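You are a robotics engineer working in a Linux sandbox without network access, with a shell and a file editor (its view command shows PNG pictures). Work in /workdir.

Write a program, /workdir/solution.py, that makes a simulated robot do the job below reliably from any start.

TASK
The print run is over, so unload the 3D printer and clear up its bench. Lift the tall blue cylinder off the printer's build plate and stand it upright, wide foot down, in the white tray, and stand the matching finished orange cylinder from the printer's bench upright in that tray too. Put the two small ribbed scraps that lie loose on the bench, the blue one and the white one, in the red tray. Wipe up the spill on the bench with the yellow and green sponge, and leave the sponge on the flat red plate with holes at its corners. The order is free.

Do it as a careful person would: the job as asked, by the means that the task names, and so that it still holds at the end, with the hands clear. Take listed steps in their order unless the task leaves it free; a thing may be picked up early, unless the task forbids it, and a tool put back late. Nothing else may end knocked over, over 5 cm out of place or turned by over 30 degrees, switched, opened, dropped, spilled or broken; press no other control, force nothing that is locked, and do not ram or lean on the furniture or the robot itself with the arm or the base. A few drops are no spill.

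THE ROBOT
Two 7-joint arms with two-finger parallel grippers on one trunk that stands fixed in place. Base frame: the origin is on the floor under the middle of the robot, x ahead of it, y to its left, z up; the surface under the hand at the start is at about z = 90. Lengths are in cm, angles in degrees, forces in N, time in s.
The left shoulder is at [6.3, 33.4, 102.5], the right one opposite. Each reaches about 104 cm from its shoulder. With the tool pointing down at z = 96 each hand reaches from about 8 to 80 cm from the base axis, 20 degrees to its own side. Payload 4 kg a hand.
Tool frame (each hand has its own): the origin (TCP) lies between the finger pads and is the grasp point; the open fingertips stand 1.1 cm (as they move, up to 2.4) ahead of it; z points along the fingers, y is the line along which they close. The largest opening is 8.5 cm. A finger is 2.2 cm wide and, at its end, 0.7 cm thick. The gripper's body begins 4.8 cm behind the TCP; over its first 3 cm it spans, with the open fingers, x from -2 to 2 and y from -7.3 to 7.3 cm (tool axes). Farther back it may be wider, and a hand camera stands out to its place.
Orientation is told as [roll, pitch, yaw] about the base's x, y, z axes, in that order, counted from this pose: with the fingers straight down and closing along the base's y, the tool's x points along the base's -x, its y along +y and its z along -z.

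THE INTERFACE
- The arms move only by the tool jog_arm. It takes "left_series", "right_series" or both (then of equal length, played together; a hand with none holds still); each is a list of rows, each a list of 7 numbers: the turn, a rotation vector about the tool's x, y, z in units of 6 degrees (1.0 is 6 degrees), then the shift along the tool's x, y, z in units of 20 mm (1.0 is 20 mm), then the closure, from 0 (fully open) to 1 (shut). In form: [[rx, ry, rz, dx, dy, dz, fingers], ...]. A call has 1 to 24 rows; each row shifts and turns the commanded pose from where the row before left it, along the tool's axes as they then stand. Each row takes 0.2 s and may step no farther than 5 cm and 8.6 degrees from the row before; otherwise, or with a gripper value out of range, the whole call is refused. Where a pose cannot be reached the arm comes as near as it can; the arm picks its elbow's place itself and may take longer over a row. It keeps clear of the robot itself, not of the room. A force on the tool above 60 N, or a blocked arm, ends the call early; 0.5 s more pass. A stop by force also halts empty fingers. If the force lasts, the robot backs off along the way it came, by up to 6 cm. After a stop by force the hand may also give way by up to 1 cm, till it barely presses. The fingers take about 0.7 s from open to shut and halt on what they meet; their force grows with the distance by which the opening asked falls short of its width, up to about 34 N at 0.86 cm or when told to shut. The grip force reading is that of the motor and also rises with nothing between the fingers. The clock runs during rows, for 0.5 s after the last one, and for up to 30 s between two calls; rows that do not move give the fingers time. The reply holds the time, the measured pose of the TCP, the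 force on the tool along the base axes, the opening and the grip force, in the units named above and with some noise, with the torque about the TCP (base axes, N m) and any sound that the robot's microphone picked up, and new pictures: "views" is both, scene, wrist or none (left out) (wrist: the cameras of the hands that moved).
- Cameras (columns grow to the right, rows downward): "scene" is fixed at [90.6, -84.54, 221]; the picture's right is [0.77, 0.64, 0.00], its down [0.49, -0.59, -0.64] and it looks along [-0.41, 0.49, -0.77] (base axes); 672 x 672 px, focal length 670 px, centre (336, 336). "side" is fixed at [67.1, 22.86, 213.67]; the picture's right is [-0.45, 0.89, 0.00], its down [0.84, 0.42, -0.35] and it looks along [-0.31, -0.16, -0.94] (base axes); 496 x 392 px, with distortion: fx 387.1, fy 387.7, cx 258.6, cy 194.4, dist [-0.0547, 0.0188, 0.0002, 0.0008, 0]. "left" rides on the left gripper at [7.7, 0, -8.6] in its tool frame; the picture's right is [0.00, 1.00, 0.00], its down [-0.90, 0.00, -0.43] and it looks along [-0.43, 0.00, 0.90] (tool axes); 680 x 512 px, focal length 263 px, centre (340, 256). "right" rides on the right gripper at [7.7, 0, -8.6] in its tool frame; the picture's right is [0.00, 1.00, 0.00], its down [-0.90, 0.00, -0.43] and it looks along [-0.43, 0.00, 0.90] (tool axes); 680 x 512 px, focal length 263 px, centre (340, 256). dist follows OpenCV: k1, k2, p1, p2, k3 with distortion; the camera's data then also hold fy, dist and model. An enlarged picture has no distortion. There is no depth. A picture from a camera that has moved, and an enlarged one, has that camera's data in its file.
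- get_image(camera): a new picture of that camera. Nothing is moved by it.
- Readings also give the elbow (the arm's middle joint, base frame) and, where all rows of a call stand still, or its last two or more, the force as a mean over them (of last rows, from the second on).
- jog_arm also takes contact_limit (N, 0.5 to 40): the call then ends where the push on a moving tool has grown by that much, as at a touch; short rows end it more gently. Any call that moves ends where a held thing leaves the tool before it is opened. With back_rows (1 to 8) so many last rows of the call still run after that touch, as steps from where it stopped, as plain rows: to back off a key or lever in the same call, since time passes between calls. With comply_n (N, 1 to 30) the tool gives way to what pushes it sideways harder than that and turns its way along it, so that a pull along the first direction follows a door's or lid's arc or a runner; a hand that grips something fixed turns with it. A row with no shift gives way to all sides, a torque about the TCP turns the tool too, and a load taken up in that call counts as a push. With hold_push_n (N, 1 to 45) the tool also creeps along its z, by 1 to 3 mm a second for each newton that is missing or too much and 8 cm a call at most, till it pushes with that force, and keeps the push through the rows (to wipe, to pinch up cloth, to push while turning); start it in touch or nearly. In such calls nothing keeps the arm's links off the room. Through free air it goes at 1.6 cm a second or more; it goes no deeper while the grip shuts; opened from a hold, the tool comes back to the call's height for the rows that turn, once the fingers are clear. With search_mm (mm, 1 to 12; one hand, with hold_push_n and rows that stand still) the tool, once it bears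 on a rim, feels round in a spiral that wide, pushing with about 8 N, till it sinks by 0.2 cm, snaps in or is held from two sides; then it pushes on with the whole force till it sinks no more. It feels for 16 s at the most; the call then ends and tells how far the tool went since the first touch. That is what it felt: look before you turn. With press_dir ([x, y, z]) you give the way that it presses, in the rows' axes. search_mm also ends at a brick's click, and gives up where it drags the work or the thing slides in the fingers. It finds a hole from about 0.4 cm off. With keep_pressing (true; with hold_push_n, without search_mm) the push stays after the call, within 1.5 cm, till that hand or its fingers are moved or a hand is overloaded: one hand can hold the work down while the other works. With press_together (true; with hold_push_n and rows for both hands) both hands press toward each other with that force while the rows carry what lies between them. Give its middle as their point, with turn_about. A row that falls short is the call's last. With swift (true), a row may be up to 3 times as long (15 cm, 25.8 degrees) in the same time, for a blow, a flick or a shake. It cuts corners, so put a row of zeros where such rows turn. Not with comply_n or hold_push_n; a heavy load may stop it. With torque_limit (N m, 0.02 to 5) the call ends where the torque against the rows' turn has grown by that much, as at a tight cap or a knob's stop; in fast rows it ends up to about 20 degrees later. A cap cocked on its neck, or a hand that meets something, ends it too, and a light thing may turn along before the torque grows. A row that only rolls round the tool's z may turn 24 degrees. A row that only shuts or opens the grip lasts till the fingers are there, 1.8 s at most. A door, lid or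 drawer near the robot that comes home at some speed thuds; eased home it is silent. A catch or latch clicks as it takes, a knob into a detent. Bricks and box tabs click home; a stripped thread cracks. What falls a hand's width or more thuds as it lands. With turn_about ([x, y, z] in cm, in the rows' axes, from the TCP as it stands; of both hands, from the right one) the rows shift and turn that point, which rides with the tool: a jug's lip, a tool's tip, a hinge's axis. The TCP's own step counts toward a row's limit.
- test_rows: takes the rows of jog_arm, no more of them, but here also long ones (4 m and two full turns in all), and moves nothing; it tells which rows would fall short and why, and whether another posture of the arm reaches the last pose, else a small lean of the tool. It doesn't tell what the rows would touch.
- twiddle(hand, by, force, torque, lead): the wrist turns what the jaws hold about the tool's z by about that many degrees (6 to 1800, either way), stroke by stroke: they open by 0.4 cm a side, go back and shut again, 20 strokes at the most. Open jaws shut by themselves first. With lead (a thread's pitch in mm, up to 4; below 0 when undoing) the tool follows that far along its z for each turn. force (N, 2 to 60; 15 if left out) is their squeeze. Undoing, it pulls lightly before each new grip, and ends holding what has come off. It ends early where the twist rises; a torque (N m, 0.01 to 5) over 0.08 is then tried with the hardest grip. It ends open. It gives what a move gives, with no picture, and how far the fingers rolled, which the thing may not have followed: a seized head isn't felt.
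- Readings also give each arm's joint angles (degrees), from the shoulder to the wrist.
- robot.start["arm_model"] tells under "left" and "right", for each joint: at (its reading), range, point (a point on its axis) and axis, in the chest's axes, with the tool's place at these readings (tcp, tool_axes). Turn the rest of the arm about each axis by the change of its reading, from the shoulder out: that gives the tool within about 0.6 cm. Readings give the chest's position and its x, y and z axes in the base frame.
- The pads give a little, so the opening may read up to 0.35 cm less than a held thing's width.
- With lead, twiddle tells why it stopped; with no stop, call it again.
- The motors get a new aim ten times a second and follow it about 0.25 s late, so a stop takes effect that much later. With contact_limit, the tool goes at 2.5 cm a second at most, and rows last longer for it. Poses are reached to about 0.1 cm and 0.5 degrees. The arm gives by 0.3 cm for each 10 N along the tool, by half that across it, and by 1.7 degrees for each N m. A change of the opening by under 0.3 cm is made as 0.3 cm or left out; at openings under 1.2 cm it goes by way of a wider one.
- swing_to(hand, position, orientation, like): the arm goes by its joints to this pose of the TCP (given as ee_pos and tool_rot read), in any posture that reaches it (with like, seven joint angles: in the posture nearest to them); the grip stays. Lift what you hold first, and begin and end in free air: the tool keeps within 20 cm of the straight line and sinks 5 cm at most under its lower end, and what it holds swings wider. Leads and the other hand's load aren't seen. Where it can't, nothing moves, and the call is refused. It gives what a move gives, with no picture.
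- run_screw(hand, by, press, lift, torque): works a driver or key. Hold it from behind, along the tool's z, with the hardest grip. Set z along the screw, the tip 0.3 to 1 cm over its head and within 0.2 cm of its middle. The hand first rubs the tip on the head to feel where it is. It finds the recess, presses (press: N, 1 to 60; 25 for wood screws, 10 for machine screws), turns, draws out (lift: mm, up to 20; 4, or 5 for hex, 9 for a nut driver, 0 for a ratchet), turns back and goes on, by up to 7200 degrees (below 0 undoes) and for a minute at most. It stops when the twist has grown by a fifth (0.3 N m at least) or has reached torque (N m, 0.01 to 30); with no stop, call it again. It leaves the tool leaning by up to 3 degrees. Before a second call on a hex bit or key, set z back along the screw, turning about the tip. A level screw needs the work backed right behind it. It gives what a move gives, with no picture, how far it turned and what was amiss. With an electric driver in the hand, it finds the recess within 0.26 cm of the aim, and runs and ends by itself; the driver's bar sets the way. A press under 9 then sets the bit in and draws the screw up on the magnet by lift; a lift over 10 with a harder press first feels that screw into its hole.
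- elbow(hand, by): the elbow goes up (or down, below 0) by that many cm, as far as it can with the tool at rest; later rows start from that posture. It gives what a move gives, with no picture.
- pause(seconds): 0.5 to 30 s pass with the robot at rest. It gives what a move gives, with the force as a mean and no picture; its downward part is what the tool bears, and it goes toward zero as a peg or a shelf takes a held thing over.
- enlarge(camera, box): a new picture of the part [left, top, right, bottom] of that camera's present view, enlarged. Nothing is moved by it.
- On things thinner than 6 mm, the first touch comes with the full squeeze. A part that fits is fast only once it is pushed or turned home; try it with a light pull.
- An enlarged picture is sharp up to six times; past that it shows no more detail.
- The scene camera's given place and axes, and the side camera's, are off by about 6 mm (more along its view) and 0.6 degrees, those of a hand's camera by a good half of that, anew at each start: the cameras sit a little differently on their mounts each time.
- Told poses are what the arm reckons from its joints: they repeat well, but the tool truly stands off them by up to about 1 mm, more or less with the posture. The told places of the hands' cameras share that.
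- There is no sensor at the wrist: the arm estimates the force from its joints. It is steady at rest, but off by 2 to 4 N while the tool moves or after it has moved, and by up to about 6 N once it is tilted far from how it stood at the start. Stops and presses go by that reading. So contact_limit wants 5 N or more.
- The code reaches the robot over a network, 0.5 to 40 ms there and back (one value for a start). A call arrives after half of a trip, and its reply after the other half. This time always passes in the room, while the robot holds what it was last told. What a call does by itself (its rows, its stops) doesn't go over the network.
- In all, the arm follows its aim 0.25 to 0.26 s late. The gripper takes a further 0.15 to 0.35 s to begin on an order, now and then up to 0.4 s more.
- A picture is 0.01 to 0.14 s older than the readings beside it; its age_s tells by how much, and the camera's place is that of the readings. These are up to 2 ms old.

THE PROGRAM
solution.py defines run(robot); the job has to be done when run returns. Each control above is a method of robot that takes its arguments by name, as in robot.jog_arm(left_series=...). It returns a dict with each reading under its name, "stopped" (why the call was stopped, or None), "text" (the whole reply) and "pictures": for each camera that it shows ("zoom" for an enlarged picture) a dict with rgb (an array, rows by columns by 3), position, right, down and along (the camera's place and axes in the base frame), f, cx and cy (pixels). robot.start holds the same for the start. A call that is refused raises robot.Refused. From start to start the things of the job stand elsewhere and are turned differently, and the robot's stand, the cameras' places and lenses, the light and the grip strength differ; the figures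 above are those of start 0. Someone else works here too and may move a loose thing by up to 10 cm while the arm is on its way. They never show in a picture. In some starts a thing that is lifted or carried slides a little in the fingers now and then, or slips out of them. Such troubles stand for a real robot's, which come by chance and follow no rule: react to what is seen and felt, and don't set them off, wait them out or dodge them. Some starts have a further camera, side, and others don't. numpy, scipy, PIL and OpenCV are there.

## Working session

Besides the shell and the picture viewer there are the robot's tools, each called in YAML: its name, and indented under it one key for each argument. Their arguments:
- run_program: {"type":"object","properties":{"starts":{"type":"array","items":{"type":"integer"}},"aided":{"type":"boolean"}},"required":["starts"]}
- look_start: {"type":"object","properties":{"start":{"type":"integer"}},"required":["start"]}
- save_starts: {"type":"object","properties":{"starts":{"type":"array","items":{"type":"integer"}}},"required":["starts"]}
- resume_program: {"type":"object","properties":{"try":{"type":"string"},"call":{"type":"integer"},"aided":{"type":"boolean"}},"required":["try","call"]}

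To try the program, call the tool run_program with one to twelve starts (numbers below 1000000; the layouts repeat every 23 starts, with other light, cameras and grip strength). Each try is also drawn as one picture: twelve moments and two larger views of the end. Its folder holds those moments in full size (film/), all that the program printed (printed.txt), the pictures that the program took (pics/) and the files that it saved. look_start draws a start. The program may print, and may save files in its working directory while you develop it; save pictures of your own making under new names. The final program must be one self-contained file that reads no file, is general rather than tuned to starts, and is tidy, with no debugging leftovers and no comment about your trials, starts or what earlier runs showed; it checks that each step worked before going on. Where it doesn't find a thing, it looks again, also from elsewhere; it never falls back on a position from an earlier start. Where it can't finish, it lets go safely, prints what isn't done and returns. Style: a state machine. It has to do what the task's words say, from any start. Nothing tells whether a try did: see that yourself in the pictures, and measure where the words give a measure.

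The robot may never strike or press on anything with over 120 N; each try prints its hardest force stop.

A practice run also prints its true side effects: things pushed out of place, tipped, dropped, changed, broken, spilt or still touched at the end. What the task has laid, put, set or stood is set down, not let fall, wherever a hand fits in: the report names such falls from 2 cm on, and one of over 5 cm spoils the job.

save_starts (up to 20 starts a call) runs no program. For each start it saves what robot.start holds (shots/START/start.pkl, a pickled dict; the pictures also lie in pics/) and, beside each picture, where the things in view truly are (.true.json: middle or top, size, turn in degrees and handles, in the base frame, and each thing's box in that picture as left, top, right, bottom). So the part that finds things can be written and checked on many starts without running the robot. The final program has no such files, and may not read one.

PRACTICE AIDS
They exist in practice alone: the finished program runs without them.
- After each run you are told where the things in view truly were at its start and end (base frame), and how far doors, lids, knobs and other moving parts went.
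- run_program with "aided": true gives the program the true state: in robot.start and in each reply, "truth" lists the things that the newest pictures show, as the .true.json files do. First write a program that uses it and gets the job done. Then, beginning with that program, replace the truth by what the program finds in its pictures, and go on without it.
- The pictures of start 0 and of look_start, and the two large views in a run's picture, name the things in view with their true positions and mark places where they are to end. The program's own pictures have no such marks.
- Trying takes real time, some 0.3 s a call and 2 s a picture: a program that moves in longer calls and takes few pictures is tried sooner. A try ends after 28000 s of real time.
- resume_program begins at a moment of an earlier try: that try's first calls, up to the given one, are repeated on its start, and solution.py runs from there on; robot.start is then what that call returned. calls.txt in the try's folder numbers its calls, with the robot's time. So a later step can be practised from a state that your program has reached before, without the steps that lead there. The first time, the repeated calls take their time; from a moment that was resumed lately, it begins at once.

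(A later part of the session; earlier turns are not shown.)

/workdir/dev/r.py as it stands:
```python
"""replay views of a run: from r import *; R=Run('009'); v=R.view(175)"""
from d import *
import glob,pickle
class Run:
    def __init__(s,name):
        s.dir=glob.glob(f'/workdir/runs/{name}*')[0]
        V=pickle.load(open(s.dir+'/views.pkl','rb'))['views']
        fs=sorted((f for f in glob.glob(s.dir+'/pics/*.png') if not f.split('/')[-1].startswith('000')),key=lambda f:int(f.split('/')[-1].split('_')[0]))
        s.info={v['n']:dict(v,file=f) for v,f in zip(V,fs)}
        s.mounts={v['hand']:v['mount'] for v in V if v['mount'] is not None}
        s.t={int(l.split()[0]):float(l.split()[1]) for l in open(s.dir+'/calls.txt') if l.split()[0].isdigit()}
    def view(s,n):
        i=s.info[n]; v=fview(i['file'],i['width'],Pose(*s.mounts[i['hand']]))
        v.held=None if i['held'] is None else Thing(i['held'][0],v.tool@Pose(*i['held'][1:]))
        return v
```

```bash
cd /workdir && grep -v UNTWIST runs/029_start213/log.txt | cut -c1-220 | awk '/== CHOOSE/{c++} c>=1' | head -120
```

```text
== CHOOSE None call 21 cpu 3
== FIND white scrap call 21 cpu 3
 look 026_left [48, 24, 116, 53, 0, 0] w 8.51 j [20, 16, 12, 67, -3, 98, 130]
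  find red tray [45.13 21.69 90.  ] yaw 28 | [(0.97)]
  litter [([47.3, 18.3], [1.4, 1.1]), ([40.1, 22.8], [0.8, 1.1])]
 look 031_right [33, -55, 110, 319, 0, 0] w 8.51 j [-2, 5, 41, 92, -3, 84, 144]
  find white scrap [ 32.33 -51.74  90.  ] yaw 66 area 4.6 | [[((3.2), ([ 32., -52.]), 4.6)]]
== REACH white scrap call 31 cpu 3
  fingers 4.75 4.72 z 110.09
  grasp right [ 32.3  -51.69  92.64 245.01   0.     0.  ] open 4.75 room 1.38 0.5s
== GRIP white scrap call 34 cpu 3
 look 035_right [32, -52, 100, 245, 0, 0] w 4.72 j [1, 6, 40, 112, -4, 64, 71]
  find white scrap [ 32.53 -51.73  90.  ] yaw 71 area 5.2 | [[((3.5), ([ 33., -52.]), 5.2)]]
  feel left 0.1 [ 32.6  -51.69  92.65]
  fingers 0 2.24 z 92.74
  stop row 3 (right hand): the held thing left the tool; the commanded  [ 32.53 -51.72  96.18] w 0.49
!! SETBACK stopped in row 3 (right hand): the held thing left the tool; the commanded pose is now the measured one
PRINT grip (white scrap): stopped in row 3 (right hand): the held thing left the tool; the commanded pose is now the measured one
== RECOVER white scrap call 39 cpu 4
  fingers 0.5 0.59 z 96.15
== CHOOSE white scrap call 44 cpu 4
== FIND white scrap call 44 cpu 4
 look 049_left [48, 24, 117, 53, 0, 0] w 8.51 j [18, 16, 8, 66, -2, 99, 130]
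  find red tray [45.17 21.68 90.  ] yaw 27 | [(0.97)]
  litter [([47.3, 18.3], [1.4, 1.0]), ([40.0, 22.9], [0.7, 1.0])]
 look 054_right [29, -53, 110, 241, -1, 0] w 0.59 j [0, -2, 40, 98, 2, 84, 60]
  find white scrap [ 32.41 -51.51  90.  ] yaw 20 area 4.6 | [[((2.3), ([ 21., -99.]), 3.1), ((3.2), ([ 32., -52.]), 4.6)]]
== REACH white scrap call 54 cpu 4
  fingers 4.59 4.59 z 110.06
  grasp right [ 32.41 -51.48  92.64 214.59   0.     0.  ] open 4.59 room 1.48 0.5s
== GRIP white scrap call 57 cpu 5
 look 058_right [32, -52, 100, 214, 0, 0] w 4.59 j [0, 6, 39, 112, -4, 64, 40]
  find white scrap [ 32.57 -51.52  90.  ] yaw 41 area 4.9 | [[((3.6), ([ 33., -52.]), 4.9)]]
  feel left 0.03 [ 32.54 -51.49  92.63]
  fingers 0 1.39 z 92.74
== CARRY white scrap call 63 cpu 5
  stop row 8 (right hand): the held thing left the tool; the commanded  [ 36.26 -30.24  99.52] w 0.0
!! SETBACK stopped in row 8 (right hand): the held thing left the tool; the commanded pose is now the measured one
PRINT carry (white scrap): stopped in row 8 (right hand): the held thing left the tool; the commanded pose is now the measured one
== RECOVER white scrap call 65 cpu 5
  fingers 0.5 0.59 z 99.51
== CHOOSE white scrap call 69 cpu 5
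== FIND white scrap call 69 cpu 5
 look 074_left [48, 24, 117, 53, 0, 0] w 8.51 j [16, 16, 5, 66, -1, 98, 129]
  find red tray [45.15 21.63 90.  ] yaw 27 | [(0.96)]
  litter [([47.4, 18.4], [1.2, 1.2]), ([39.9, 22.8], [0.7, 1.0])]
 look 079_right [33, -32, 110, 217, 0, 0] w 0.59 j [19, -6, 16, 102, 2, 84, 36]
  find white scrap None | [[]]
 look 082_right [35, -32, 122, 216, 0, 0] w 0.59 j [19, -3, 15, 78, 1, 105, 36]
  find white scrap None | [[]]
 look 085_right [36, -27, 122, 207, 0, 0] w 0.59 j [23, 0, 11, 76, 0, 105, 28]
  find white scrap None | [[]]
 look 088_right [35, -51, 121, 212, 0, 0] w 0.59 j [-3, 6, 35, 70, -4, 105, 37]
  find white scrap None | [[]]
 look 091_right [51, -32, 120, 225, 12, 10] w 0.59 j [13, 10, 25, 69, -16, 91, 50]
  find white scrap None | [[]]
 look 094_right [48, -51, 120, 208, 15, 0] w 0.59 j [-1, 12, 36, 69, -16, 90, 35]
  find white scrap None | [[]]
 look 097_right [32, -8, 120, 200, 8, 13] w 0.59 j [35, -3, -4, 84, -5, 86, 21]
  find white scrap None | [[]]
 look 100_right [51, -6, 120, 190, 11, 10] w 0.59 j [33, 19, 6, 57, -6, 90, 12]
  find white scrap None | [[]]
 look 105_left [39, 26, 121, 53, 0, 0] w 8.51 j [13, 5, 2, 71, 0, 105, 128]
  find white scrap None | [[]]
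 look 108_left [51, 22, 121, 42, 17, 6] w 8.51 j [19, 11, -4, 67, 13, 88, 139]
  find white scrap None | [[]]
 look 111_left [38, 53, 121, 48, 0, 0] w 8.51 j [-13, 9, 26, 66, -5, 105, 137]
  find white scrap None | [[]]
 look 114_left [48, 55, 120, 44, 19, -4] w 8.51 j [-18, 12, 25, 69, -20, 88, 140]
  find white scrap None | [[]]
!! SETBACK the white scrap is nowhere to be seen
PRINT find (white scrap): the white scrap is nowhere to be seen
== RECOVER white scrap call 114 cpu 8
== CHOOSE white scrap call 116 cpu 8
== FIND blue scrap call 116 cpu 8
 look 119_left [48, 24, 116, 53, 0, 0] w 8.51 j [16, 16, 6, 66, -2, 98, 129]
  find red tray [45.14 21.65 90.  ] yaw 28 | [(0.96)]
  litter [([47.3, 18.3], [1.4, 1.0]), ([39.9, 22.9], [0.7, 0.9])]
 look 122_left [52, 3, 110, 74, 0, 0] w 8.51 j [34, 35, 1, 48, 0, 97, 107]
  find blue scrap [49.58  0.19 90.  ] yaw 173 area 4.2 | [[((3.1), ([50.,  0.]), 4.2)]]
== REACH blue scrap call 122 cpu 8
  fingers 4.0 3.96 z 110.0
  grasp left [ 49.58   0.19  92.64 207.52   0.     0.  ] open 4.0 room 2.04 0.7s
== GRIP blue scrap call 125 cpu 9
 look 126_left [50, 0, 100, 208, 0, 0] w 3.96 j [52, 36, 29, 68, -17, 80, -15]
  find blue scrap [49.79  0.24 90.  ] yaw 171 area 4.3 | [[((3.4), ([50.,  0.]), 4.3)]]
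  feel left 0.15 [49.68  0.13 92.65]
  fingers 0 1.39 z 92.74
== CARRY blue scrap call 131 cpu 9
  place ([44.0, 21.1, 93.3, 198.1, 0.0, 0.0], 1.02, 0.3) 0.1s
 look 135_left [44, 21, 97, 198, 0, 0] w 1.39 j [44, 18, 35, 102, -12, 64, -4]
  find red tray [45.41 21.83 90.  ] yaw 28 | [(0.92)]
== SET_DOWN blue scrap call 135 cpu 9
  feel left 0.08 [44.11 21.05 94.51]
  feel left 0.14 [44.01 21.   93.42]
  fingers 2.59 2.57 z 93.31
== CHECK blue scrap call 139 cpu 9
 look 142_left [40, 21, 110, 200, 0, 0] w 2.57 j [49, 6, 35, 90, -4, 84, -14]
  find blue scrap [43.91 20.97 90.38] yaw 180 area 3.7 | [[((3.9), ([44., 21.]), 3.7)]]
  litter [([39.8, 23.0], [0.9, 1.5]), ([47.5, 18.5], [1.6, 1.2])]
== CHOOSE blue scrap call 142 cpu 9
== FIND sponge call 142 cpu 9
 look 145_left [25, 19, 112, 199, 0, 0] w 2.57 j [64, -12, 21, 102, 4, 89, -24]
  find spill [28.67 17.58 90.  ] yaw 0 area 47.2 | []
 look 148_left [39, 46, 114, 200, 0, 0] w 2.57 j [32, 6, 61, 86, -5, 91, -11]
  find red plate [41.11 47.6  90.  ] yaw 114 | [(0.98)]
  clutter now [([57.0, 37.0], [1.0, 1.0]), ([55.0, -28.0], [3.0, 2.0]), ([56.0, 70.0], [4.0, 5.0]), ([12.0, 29.0], [1.0, 1.0])]
 look 151_left [20, 38, 113, 201, 0, 0] w 2.57 j [36, -30, 25, 108, 12, 99, -52]
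  find sponge [22.9  40.94 90.  ] yaw 77 | [(0.92)]
== REACH sponge call 151 cpu 10
  fingers 8.5 8.51 z 113.29
  grasp left [ 22.9   40.94  93.   232.87   0.     0.  ] open 8.5 room 3.0 0.7s
== GRIP sponge call 154 cpu 11
 look 155_left [23, 41, 102, 233, 0, 0] w 8.51 j [24, -21, 33, 125, 12, 73, -73]
  find sponge [22.87 40.78 90.  ] yaw 79 | [(0.91)]
  feel left 0.04 [22.9  40.8  92.98]
  fingers 4.9 5.12 z 93.13
  INWARD [22.87 40.78 94.5 ] [29.99 40.78 94.5 ]
 look 163_left [30, 41, 102, 239, 0, 0] w 5.08 j [29, -10, 42, 118, 6, 69, -67]
  in hand (array([ 0.47, -0.  ,  0.13]), array([0., 1., 0.])) [0.86 0.95]
```

View /workdir/runs/029_start213/film.png

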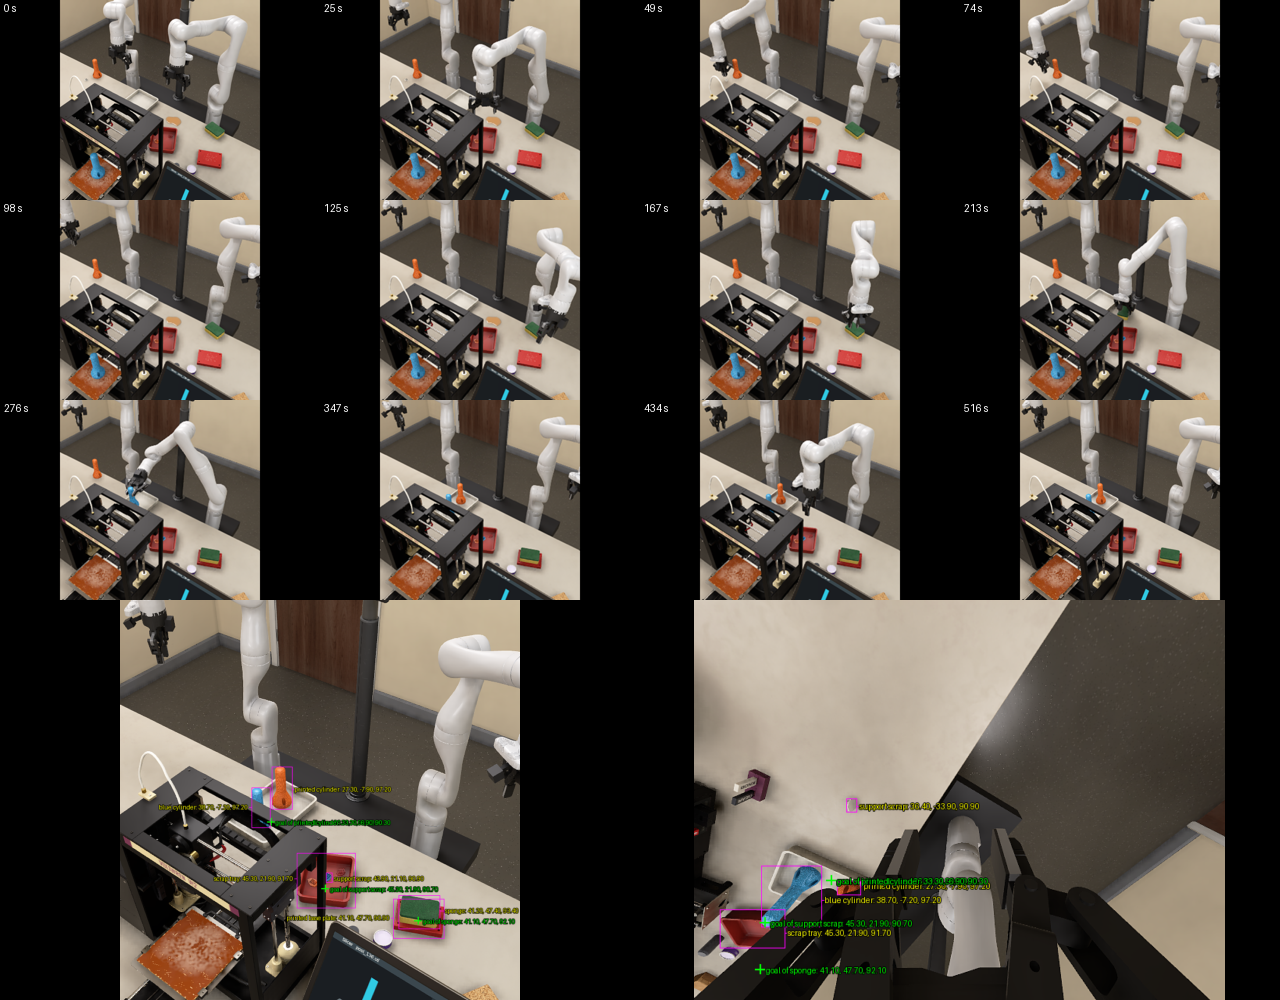

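```bash
cd /workdir && cat dev/pic.py | head -40; cat dev/t8.py; grep -v UNTWIST runs/029_start213/log.txt | cut -c1-200 | awk '/== FIND white scrap/{c++} c>=4' | head -90; python3 dev/pic.py 029_start213 79 82 85 91
```

```text
"""pic.py RUN [-crop l,t,r,b] [-k scale] [-n cols] call numbers... -> /tmp/a.png"""
import sys,glob,pickle,cv2,numpy as np
a=sys.argv[1:]; run=glob.glob(f'/workdir/runs/{a.pop(0)}*')[0]
crop=None;k=0.75;n=3;g=0.8
while a and a[0].startswith('-'):
    o=a.pop(0);v=a.pop(0)
    if o=='-crop':crop=list(map(int,v.split(',')))
    if o=='-k':k=float(v)
    if o=='-n':n=int(v)
    if o=='-g':g=float(v)
V=pickle.load(open(run+'/views.pkl','rb'))['views']
fs=sorted((f for f in glob.glob(run+'/pics/*.png') if not f.split('/')[-1].startswith('000')),key=lambda f:int(f.split('/')[-1].split('_')[0]))
m={v['n']:f for v,f in zip(V,fs)}
o=[]
for c in a:
    i=cv2.imread(m[int(c)])
    if crop:i=i[crop[1]:crop[3],crop[0]:crop[2]]
    i=cv2.resize(i,None,fx=k,fy=k,interpolation=cv2.INTER_AREA if k<1 else cv2.INTER_CUBIC)
    i=(255*(i/255.)**g).astype('uint8'); cv2.putText(i,c,(5,15),0,.5,(0,255,255),1); o.append(i)
n=min(n,len(o))
while len(o)%n:o.append(np.zeros_like(o[0]))
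cv2.imwrite('/tmp/a.png',np.vstack([np.hstack(o[i:i+n]) for i in range(0,len(o),n)]))
"""replay all close scrap finds of recorded runs"""
from r import *
from k import bench_of
import re
from multiprocessing import Pool
def one(d):
    name=d.split('/')[-1]; lay=int(name.split('start')[1])%23; R=Run(name); out=[]; n=None; st=''
    for l in open(d+'/log.txt'):
        if l.startswith('=='): st=l.split()[1]
        m=re.match(r' look (\d+)_',l)
        if m: n=int(m[1])
        m=re.match(r'  find (\w+ scrap) (None|\[.*?\])',l)
        if m and st!='SURVEY':
            old=None if m[2]=='None' else np.array(m[2][1:-1].split(),float)
            b=bench_of(lay); del b.things[BLUE_SCRAP],b.things[WHITE_SCRAP]
            t=find_scrap(m[1],[R.view(n)],b)
            out.append((name,n,st,m[1],old,None if t is None else t.pose.origin,t and area(t.outline)))
    return out
if __name__=='__main__':
    ds=sorted(d for p in sys.argv[1:] for d in glob.glob(f'/workdir/runs/{p}*'))
    res=[r for o in Pool(6).map(one,ds) for r in o]; e=[]
    for name,n,st,w,old,new,a in res:
        if old is None or new is None or np.linalg.norm((old-new)[:2])>0.25: print(name,n,st,w,old,new,a and round(a,1))
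        else: e.append(np.linalg.norm((old-new)[:2]))
    print(len(res),np.mean(e))
== FIND white scrap call 256 cpu 17
 look 261_left [45, 25, 117, 112, 0, 0] w 6.04 j [13, 12, 2, 71, 0, 97, 69]
  find red tray [45.2  21.65 90.  ] yaw 27 | [(0.94)]
  litter [([40.1, 22.8], [0.8, 1.2]), ([43.8, 20.9], [1.0, 0.9]), ([47.4, 18.5], [1.5, 1.0])]
 look 266_right [33, -33, 110, 218, 0, 0] w 6.01 j [20, -6, 18, 102, 2, 84, 37]
  find white scrap None | [[]]
 look 269_right [35, -31, 122, 216, 0, 0] w 6.01 j [21, -3, 17, 78, 1, 105, 36]
  find white scrap None | [[]]
 look 272_right [36, -27, 122, 207, 0, 0] w 6.01 j [24, 0, 12, 76, 0, 105, 28]
  find white scrap None | [[]]
 look 275_right [35, -51, 122, 212, 0, 0] w 6.01 j [-2, 5, 36, 71, -3, 105, 36]
  find white scrap None | [[]]
 look 278_right [51, -32, 120, 225, 11, 9] w 6.01 j [13, 11, 26, 69, -16, 92, 50]
  find white scrap [23.77 -9.7  90.38] yaw 100 area 3.6 | [[((2.4), ([ 24., -10.]), 3.6)]]
 look 281_right [24, -13, 110, 232, 0, 0] w 6.01 j [41, -6, -4, 102, 0, 84, 54]
  find white scrap [ 28.91 -12.36  90.38] yaw 153 area 3.0 | [[((2.6), ([ 29., -12.]), 3.0)]]
  clutter now [([57.0, 37.0], [1.0, 1.0]), ([56.0, -28.0], [3.0, 2.0]), ([56.0, 70.0], [4.0, 5.0]), ([19.0, 33.0], [2.0, 2.0])]
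 look 284_right [28, -16, 110, 222, 0, 0] w 6.01 j [36, -5, -1, 100, 0, 84, 43]
  find white scrap [ 60.84 -33.81  90.  ] yaw 90 area 2.9 | [[((2.3), ([ 61., -34.]), 2.9)]]
== REACH white scrap call 284 cpu 19
  fingers 4.4 4.39 z 110.43
  grasp right [ 60.58 -33.71  92.78 338.15   9.4   -3.42] open 4.4 room 0.96 1.8s
== GRIP white scrap call 287 cpu 21
 look 288_right [59, -33, 100, 337, 9, -3] w 4.39 j [9, 26, 11, 83, -2, 62, 161]
  find white scrap None | [[]]
!! SETBACK it is no longer there
PRINT grip (white scrap): it is no longer there
== RECOVER white scrap call 288 cpu 21
== CHOOSE white scrap call 291 cpu 21
== FIND white scrap call 291 cpu 21
 look 296_left [45, 25, 117, 113, 0, 0] w 6.04 j [12, 12, 0, 71, 0, 97, 68]
  find red tray [45.2  21.62 90.  ] yaw 28 | [(0.94)]
  litter [([40.1, 22.8], [0.7, 1.2]), ([43.8, 20.8], [1.1, 0.8]), ([47.3, 18.4], [1.4, 1.0])]
 look 301_right [58, -36, 110, 223, 0, 0] w 4.39 j [9, 30, 26, 58, -12, 94, 52]
  find white scrap None | [[]]
 look 304_right [53, -40, 120, 236, 11, 10] w 4.39 j [0, 18, 27, 61, -22, 97, 62]
  find white scrap [23.86 -9.75 90.38] yaw 103 area 4.2 | [[((2.7), ([ 24., -10.]), 4.2)]]
 look 307_right [26, -13, 110, 254, 0, 0] w 4.39 j [36, -4, -8, 100, -1, 85, 76]
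  find white scrap None | [[]]
 look 310_right [53, -34, 120, 250, 8, 13] w 4.39 j [3, 19, 24, 58, -23, 100, 74]
  find white scrap None | [[]]
 look 313_right [49, -55, 120, 234, 14, 5] w 4.39 j [-13, 18, 34, 61, -24, 97, 61]
  find white scrap None | [[]]
 look 316_right [36, -27, 122, 228, 0, 0] w 4.39 j [20, 0, 10, 75, 0, 105, 49]
  find white scrap None | [[]]
 look 319_right [35, -52, 121, 233, 0, 0] w 4.39 j [-6, 6, 33, 70, -4, 105, 58]
  find white scrap None | [[]]
 look 322_right [53, -8, 120, 217, 7, 13] w 4.39 j [30, 23, 14, 52, -15, 95, 40]
  find white scrap None | [[]]
 look 325_right [37, -2, 121, 213, 0, 0] w 4.39 j [49, 20, 6, 51, -2, 109, 36]
  find white scrap [ 28.45 -11.93  90.38] yaw 10 area 5.2 | [[((2.7), ([ 28., -12.]), 5.2)]]
 look 328_right [25, -13, 110, 152, 0, 0] w 4.39 j [53, -6, 6, 101, 1, 84, -27]
  find white scrap [ 23.74 -10.43  90.38] yaw 96 area 5.3 | [[((3.1), ([ 24., -10.]), 5.3)]]
== REACH white scrap call 328 cpu 24
!! SETBACK there is no clear way to grasp it
PRINT reach (white scrap): there is no clear way to grasp it
== RECOVER white scrap call 328 cpu 27
== CHOOSE white scrap call 330 cpu 27
== FIND white scrap call 330 cpu 27
 look 335_left [45, 25, 117, 112, 0, 0] w 6.04 j [11, 11, -1, 72, 0, 97, 68]
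  find red tray [45.22 21.63 90.  ] yaw 27 | [(0.94)]
  litter [([40.1, 22.7], [0.7, 1.2]), ([43.9, 20.7], [0.9, 1.2]), ([47.3, 18.5], [1.5, 1.0])]
 look 341_right [21, -13, 110, 165, 0, 0] w 4.39 j [60, -9, 5, 104, 1, 85, -15]
  find white scrap None | [[]]
 look 344_right [22, -12, 122, 166, 0, 0] w 4.39 j [58, -6, 5, 81, 0, 105, -13]
  find white scrap None | [[]]
 look 347_right [30, -6, 120, 168, 11, 9] w 4.39 j [57, -4, 5, 84, 4, 86, -11]
  find white scrap [23.73 -6.92 90.38] yaw 67 area 3.4 | [[((2.4), ([24., -7.]), 3.4)]]
 look 350_right [21, -9, 110, 161, 0, 0] w 4.39 j [58, -5, 0, 100, 0, 84, -18]
  find white scrap None | [[]]
 look 353_right [35, -25, 121, 164, 0, 0] w 4.39 j [43, -1, 28, 76, 0, 105, -15]
  find white scrap None | [[]]
 look 356_right [49, -3, 120, 161, 14, 5] w 4.39 j [50, 20, 22, 57, -4, 90, -11]
  find white scrap None | [[]]
 look 361_left [39, 26, 121, 53, 0, 0] w 6.04 j [12, 5, 0, 71, 0, 105, 128]
  find white scrap None | [[]]
 look 366_right [48, -25, 120, 166, 15, 0] w 4.39 j [40, 6, 32, 75, -1, 85, -9]
  find white scrap [37.92 -2.35 90.38] yaw 133 area 4.5 | [[((2.8), ([38., -2.]), 4.5)]]
 look 369_right [35, -5, 110, 175, 0, 0] w 4.39 j [59, 12, 19, 82, -4, 86, 0]
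  find white scrap None | [[]]
 look 372_right [36, -50, 121, 169, 0, 0] w 4.39 j [20, 7, 59, 71, -6, 105, -2]
  find white scrap None | [[]]
 look 377_left [50, 32, 120, 54, 17, -10] w 6.04 j [2, 6, 10, 76, -13, 82, 128]
  find white scrap None | [[]]
 look 382_right [49, -48, 120, 178, 14, -5] w 4.39 j [22, 11, 54, 72, -11, 87, 9]
  find white scrap None | [[]]
 look 387_left [38, 53, 121, 49, 0, 0] w 6.04 j [-9, 10, 30, 66, -5, 106, 137]
  find white scrap None | [[]]
 look 390_left [54, 44, 121, 57, 9, 15] w 6.04 j [8, 19, 20, 57, 7, 93, 132]
  find white scrap None | [[]]
```

View /tmp/a.png

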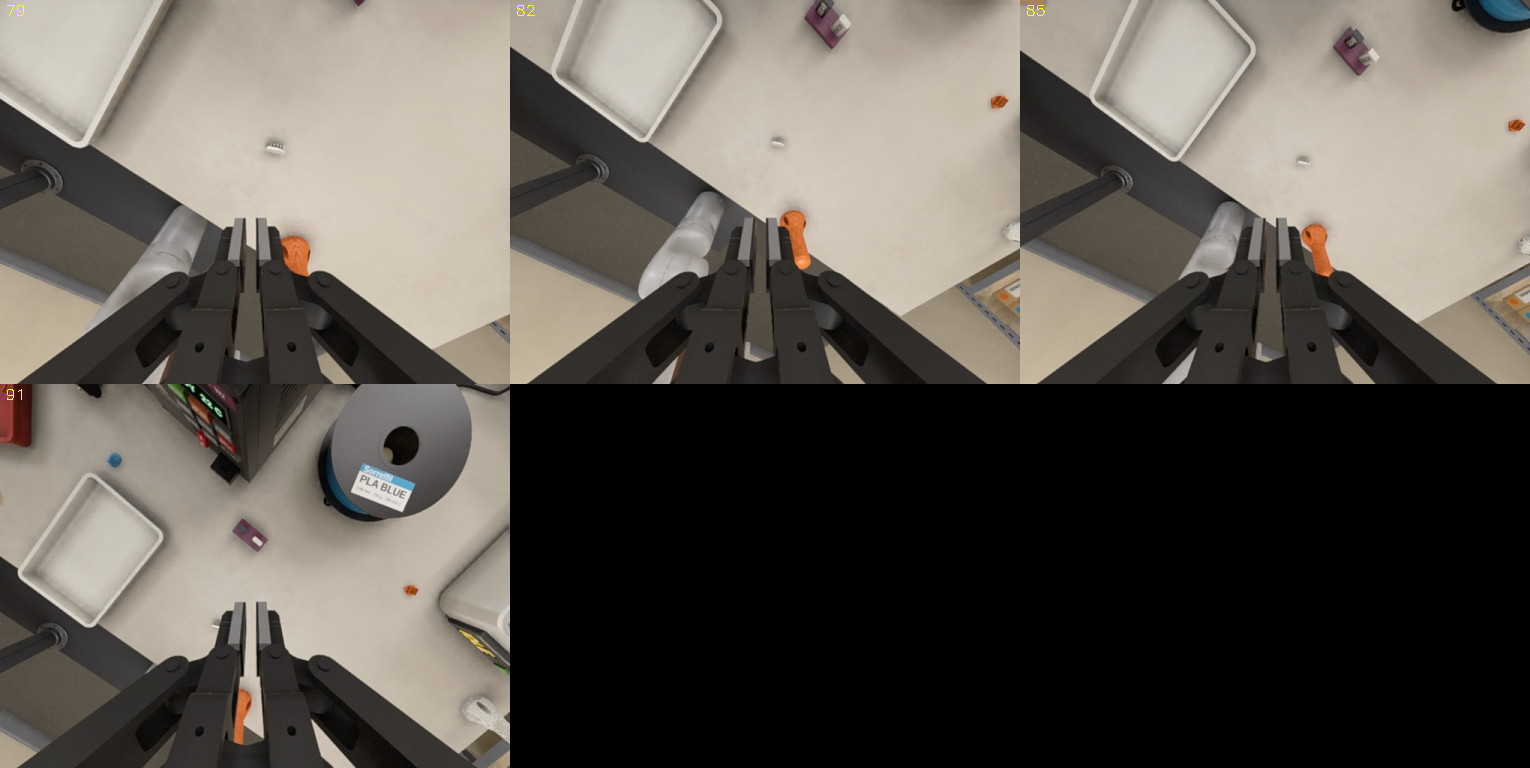

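```bash
cd /workdir && sed -n 1,120p src/1_shapes.py; cat dev/r.py dev/k.py
```

```text
"""Unload the 3D printer and clear up its bench.

The job is a state machine (class Job). It finds everything with the hand cameras, looks
again just before each grasp and each set-down, and checks the outcome of every step.
Lengths are in cm and angles in degrees, in the base frame unless said otherwise.
"""
import copy
import heapq
import itertools
from collections import Counter
from contextlib import suppress
from dataclasses import dataclass, replace
from enum import Enum, auto
from functools import lru_cache

import cv2
import numpy as np
from scipy import ndimage
from scipy.optimize import minimize
from scipy.spatial.transform import Rotation

BENCH = 90.0
UP = np.array([0.0, 0.0, 1.0])
FINGERS_DOWN = np.diag([-1.0, 1.0, -1.0])
SIDE = {"left": 1, "right": -1}
FULLY_OPEN = 8.5

BLUE_CYLINDER, ORANGE_CYLINDER = "blue cylinder", "orange cylinder"
BLUE_SCRAP, WHITE_SCRAP = "blue scrap", "white scrap"
WHITE_TRAY, RED_TRAY, PLATE = "white tray", "red tray", "red plate"
SPONGE, SPILL, PRINTER = "sponge", "spill", "printer"
CYLINDERS = (BLUE_CYLINDER, ORANGE_CYLINDER)
SCRAPS = (BLUE_SCRAP, WHITE_SCRAP)
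TRAYS = (WHITE_TRAY, RED_TRAY)

SIZE = {WHITE_TRAY: (24.8, 16.8, 3.0), RED_TRAY: (15.7, 13.7, 3.5), PLATE: (12.0, 8.5, 1.8),
        SPONGE: (9.0, 6.0, 3.2), BLUE_SCRAP: (2.7, 2.0, 0.9), WHITE_SCRAP: (2.9, 2.1, 0.9)}
SPILL_AREA = 46.0
TRAY_RIM, TRAY_WALL, TRAY_FLOOR = 0.75, 1.2, 0.38
CYLINDER_HEIGHT, FOOT_RADIUS, STEM_RADIUS = 13.6, 3.05, 1.5
CYLINDER_PROFILE = ((0.0, FOOT_RADIUS), (1.2, FOOT_RADIUS), (5.1, STEM_RADIUS),
                    (CYLINDER_HEIGHT, STEM_RADIUS))

# The printer, measured from the middle of its build plate: (x from, x to, y from, y to, bottom, top).
BUILD_PLATE = 99.3
PRINTER_FRONT, BENCH_FRONT = -20.7, -63.3
PRINT_BUTTON = np.array([-21.4, -24.8, 105.2])
PRINTER_PARTS = {
    "sill": (-20.7, 20, -15.0, 21.2, 90, 94.4),
    "rail": (-28.1, 20, -5.6, 5.6, 90, 97.7),
    "bed": (-6.0, 10, -9.0, 9.0, 90, BUILD_PLATE - 0.5),
    "left post": (-20.7, 20, 18.0, 21.2, 90, 132),
    "right post": (-20.7, 20, -18.0, -13.5, 90, 132),
    "left drive": (-14.0, 20, 12.0, 21.2, 90, 132),
    "right drive": (-14.0, 20, -18.0, -8.5, 90, 132),
    "gantry": (-20.7, 20, -18.0, 21.2, 117, 132),
    "control box": (-21.3, 20, -34.0, -14.6, 90, 113),
    "buttons": (-22.5, -20, -33.0, -22.5, 93.5, 107),
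    "socket": (-23.3, -20, -32.5, -28.3, 93.5, 96),
    "things to its left": (-18.0, 20, 21.2, 90.0, 90, 114),
    "things to its right": (-18.0, 20, -110.0, -34.0, 90, 110),
}


class Setback(Exception):
    """A step did not work out as planned."""


# A picture that makes no sense can trip up the arithmetic; that is a setback like any other.
TROUBLES = (Setback, ValueError, LookupError, cv2.error)


# ---------------------------------------------------------------------------- geometry

def unit(vector):
    return np.asarray(vector, float) / max(np.linalg.norm(vector), 1e-9)


def heading(yaw):
    return np.array([np.cos(np.radians(yaw)), np.sin(np.radians(yaw)), 0.0])


def bearing(vector):
    return float(np.degrees(np.arctan2(vector[1], vector[0])))


def spin(yaw):
    return np.column_stack([heading(yaw), heading(yaw + 90), UP])


def tip_over(lean):
    """The rotation that swings a plumb line toward `lean` (x, y) by the length of `lean`."""
    return Rotation.from_rotvec([lean[1], -lean[0], 0.0], degrees=True).as_matrix()


def attitude(yaw, lean=(0.0, 0.0)):
    """Tool axes: fingers down, turned by `yaw`, then swung toward `lean`."""
    return tip_over(lean) @ spin(yaw) @ FINGERS_DOWN


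def turn_between(axes, other):
    """The rotation vector, in degrees and in the first axes, that leads to the other ones."""
    return Rotation.from_matrix(axes.T @ other).as_rotvec(degrees=True)


def angle_between(axes, other):
    return float(np.degrees(np.arccos(np.clip((np.sum(axes * other) - 1) / 2, -1, 1))))


def lattice(*axes):
    return np.array(list(itertools.product(*axes)), float)


def ring(radius, z, count=16):
    return np.array([radius * heading(yaw) + z * UP for yaw in np.arange(count) * 360 / count])


def optimise(score, start, steps):
    """The parameters near `start` with the highest score."""
    simplex = np.vstack([start, start + np.diag(steps)])
"""replay views of a run: from r import *; R=Run('009'); v=R.view(175)"""
from d import *
import glob,pickle
class Run:
    def __init__(s,name):
        s.dir=glob.glob(f'/workdir/runs/{name}*')[0]
        V=pickle.load(open(s.dir+'/views.pkl','rb'))['views']
        fs=sorted((f for f in glob.glob(s.dir+'/pics/*.png') if not f.split('/')[-1].startswith('000')),key=lambda f:int(f.split('/')[-1].split('_')[0]))
        s.info={v['n']:dict(v,file=f) for v,f in zip(V,fs)}
        s.mounts={v['hand']:v['mount'] for v in V if v['mount'] is not None}
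        s.t={int(l.split()[0]):float(l.split()[1]) for l in open(s.dir+'/calls.txt') if l.split()[0].isdigit()}
    def view(s,n):
        i=s.info[n]; v=fview(i['file'],i['width'],Pose(*s.mounts[i['hand']]))
        v.held=None if i['held'] is None else Thing(i['held'][0],v.tool@Pose(*i['held'][1:]))
        return v
"""kinematic mock for planning tests"""
from d import *
START=pickle.load(open('/workdir/shots/0/start.pkl','rb'))
class FakeRobot:
    class Refused(Exception): pass
    start=START
def bench_of(l):
    b=Bench(); T=TRUTH[l]; c=T['blue cylinder']['centre']
    b.things[PRINTER]=flat_thing(PRINTER,c[0],c[1],0,0)
    for n,k in TN.items():
        if k not in T: continue
        t=T[k]; y=t.get('yaw') or 0
        if n==SPONGE:
            cc=np.array(t['corners']); y=bearing(cc[1]-cc[0]) if np.linalg.norm((cc[1]-cc[0])[:2])>7.5 else bearing(cc[2]-cc[1])
        b.things[n]=flat_thing(n,*t['centre'][:2],y,BUILD_PLATE if n==BLUE_CYLINDER else BENCH)
        if n in SCRAPS: b.things[n].outline=b.things[n].pose.outward(ring(1,0.5,8)*(1.35,1.05,1))
    b.things[SPILL]=flat_thing(SPILL,c[0]-54.3,c[1]+5.3); b.things[SPILL].outline=b.things[SPILL].pose.outward(ring(3.8,0))
    b.clutter=[Block(np.array([c[0]+x,c[1]+y]),0,h,90,96.5,.2) for x,y,h in ((-28.3,-40.2,(3,1.5)),(-26.8,24.8,(1.2,1.2)),(-31.3,30.8,(1.8,1.8)),(-27,58,(4,5.4)))]
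    g=map_points(BENCH); b.bare=(g[...,0]>c[0]-63)&(g[...,0]<c[0]-21)
    return b
def job_of(l):
    j=Job.__new__(Job); j.arms=[Arm(FakeRobot,h) for h in ('right','left')]; j.bench=bench_of(l)
    j.arm,j.name,j.plan=j.arms[0],None,None; j.done,j.slipped,j.tries=set(),set(),Counter(); j.wiped=False
    for a in j.arms: put(a,a.pose_of(np.array([23,a.side*58,124,100,0,0.])))
    return j
def put(a,pose):
    a.tool=pose; a.joints=list(a.joints); a.joints[6]=a.side*(180-a.stance(pose)[3])
    reach=a.wrist(pose)-a.shoulder; span=np.linalg.norm(reach); n=unit(np.cross(UP,reach)); al=(UPPER_ARM**2-FOREARM**2+span**2)/(2*span)
    a.elbow=a.shoulder+(al*reach+np.sqrt(max(0,UPPER_ARM**2-al**2))*np.cross(reach,n))/span
ROWS=[0]
def _move(a,poses,**k):
    for p in poses:
        t=np.linalg.norm(turn_between(a.tool.axes,p.axes)); d=np.linalg.norm(p.origin-a.tool.origin)
        assert t<8.5 and d<4.9,(t,d)
        put(a,p); ROWS[0]+=1
Arm.move=_move; Arm.raise_elbow=lambda a:None; Arm.reaches=lambda a,p,o:True
def _f(a,o): a.width=max(o,3.0)
Arm.fingers=_f
```

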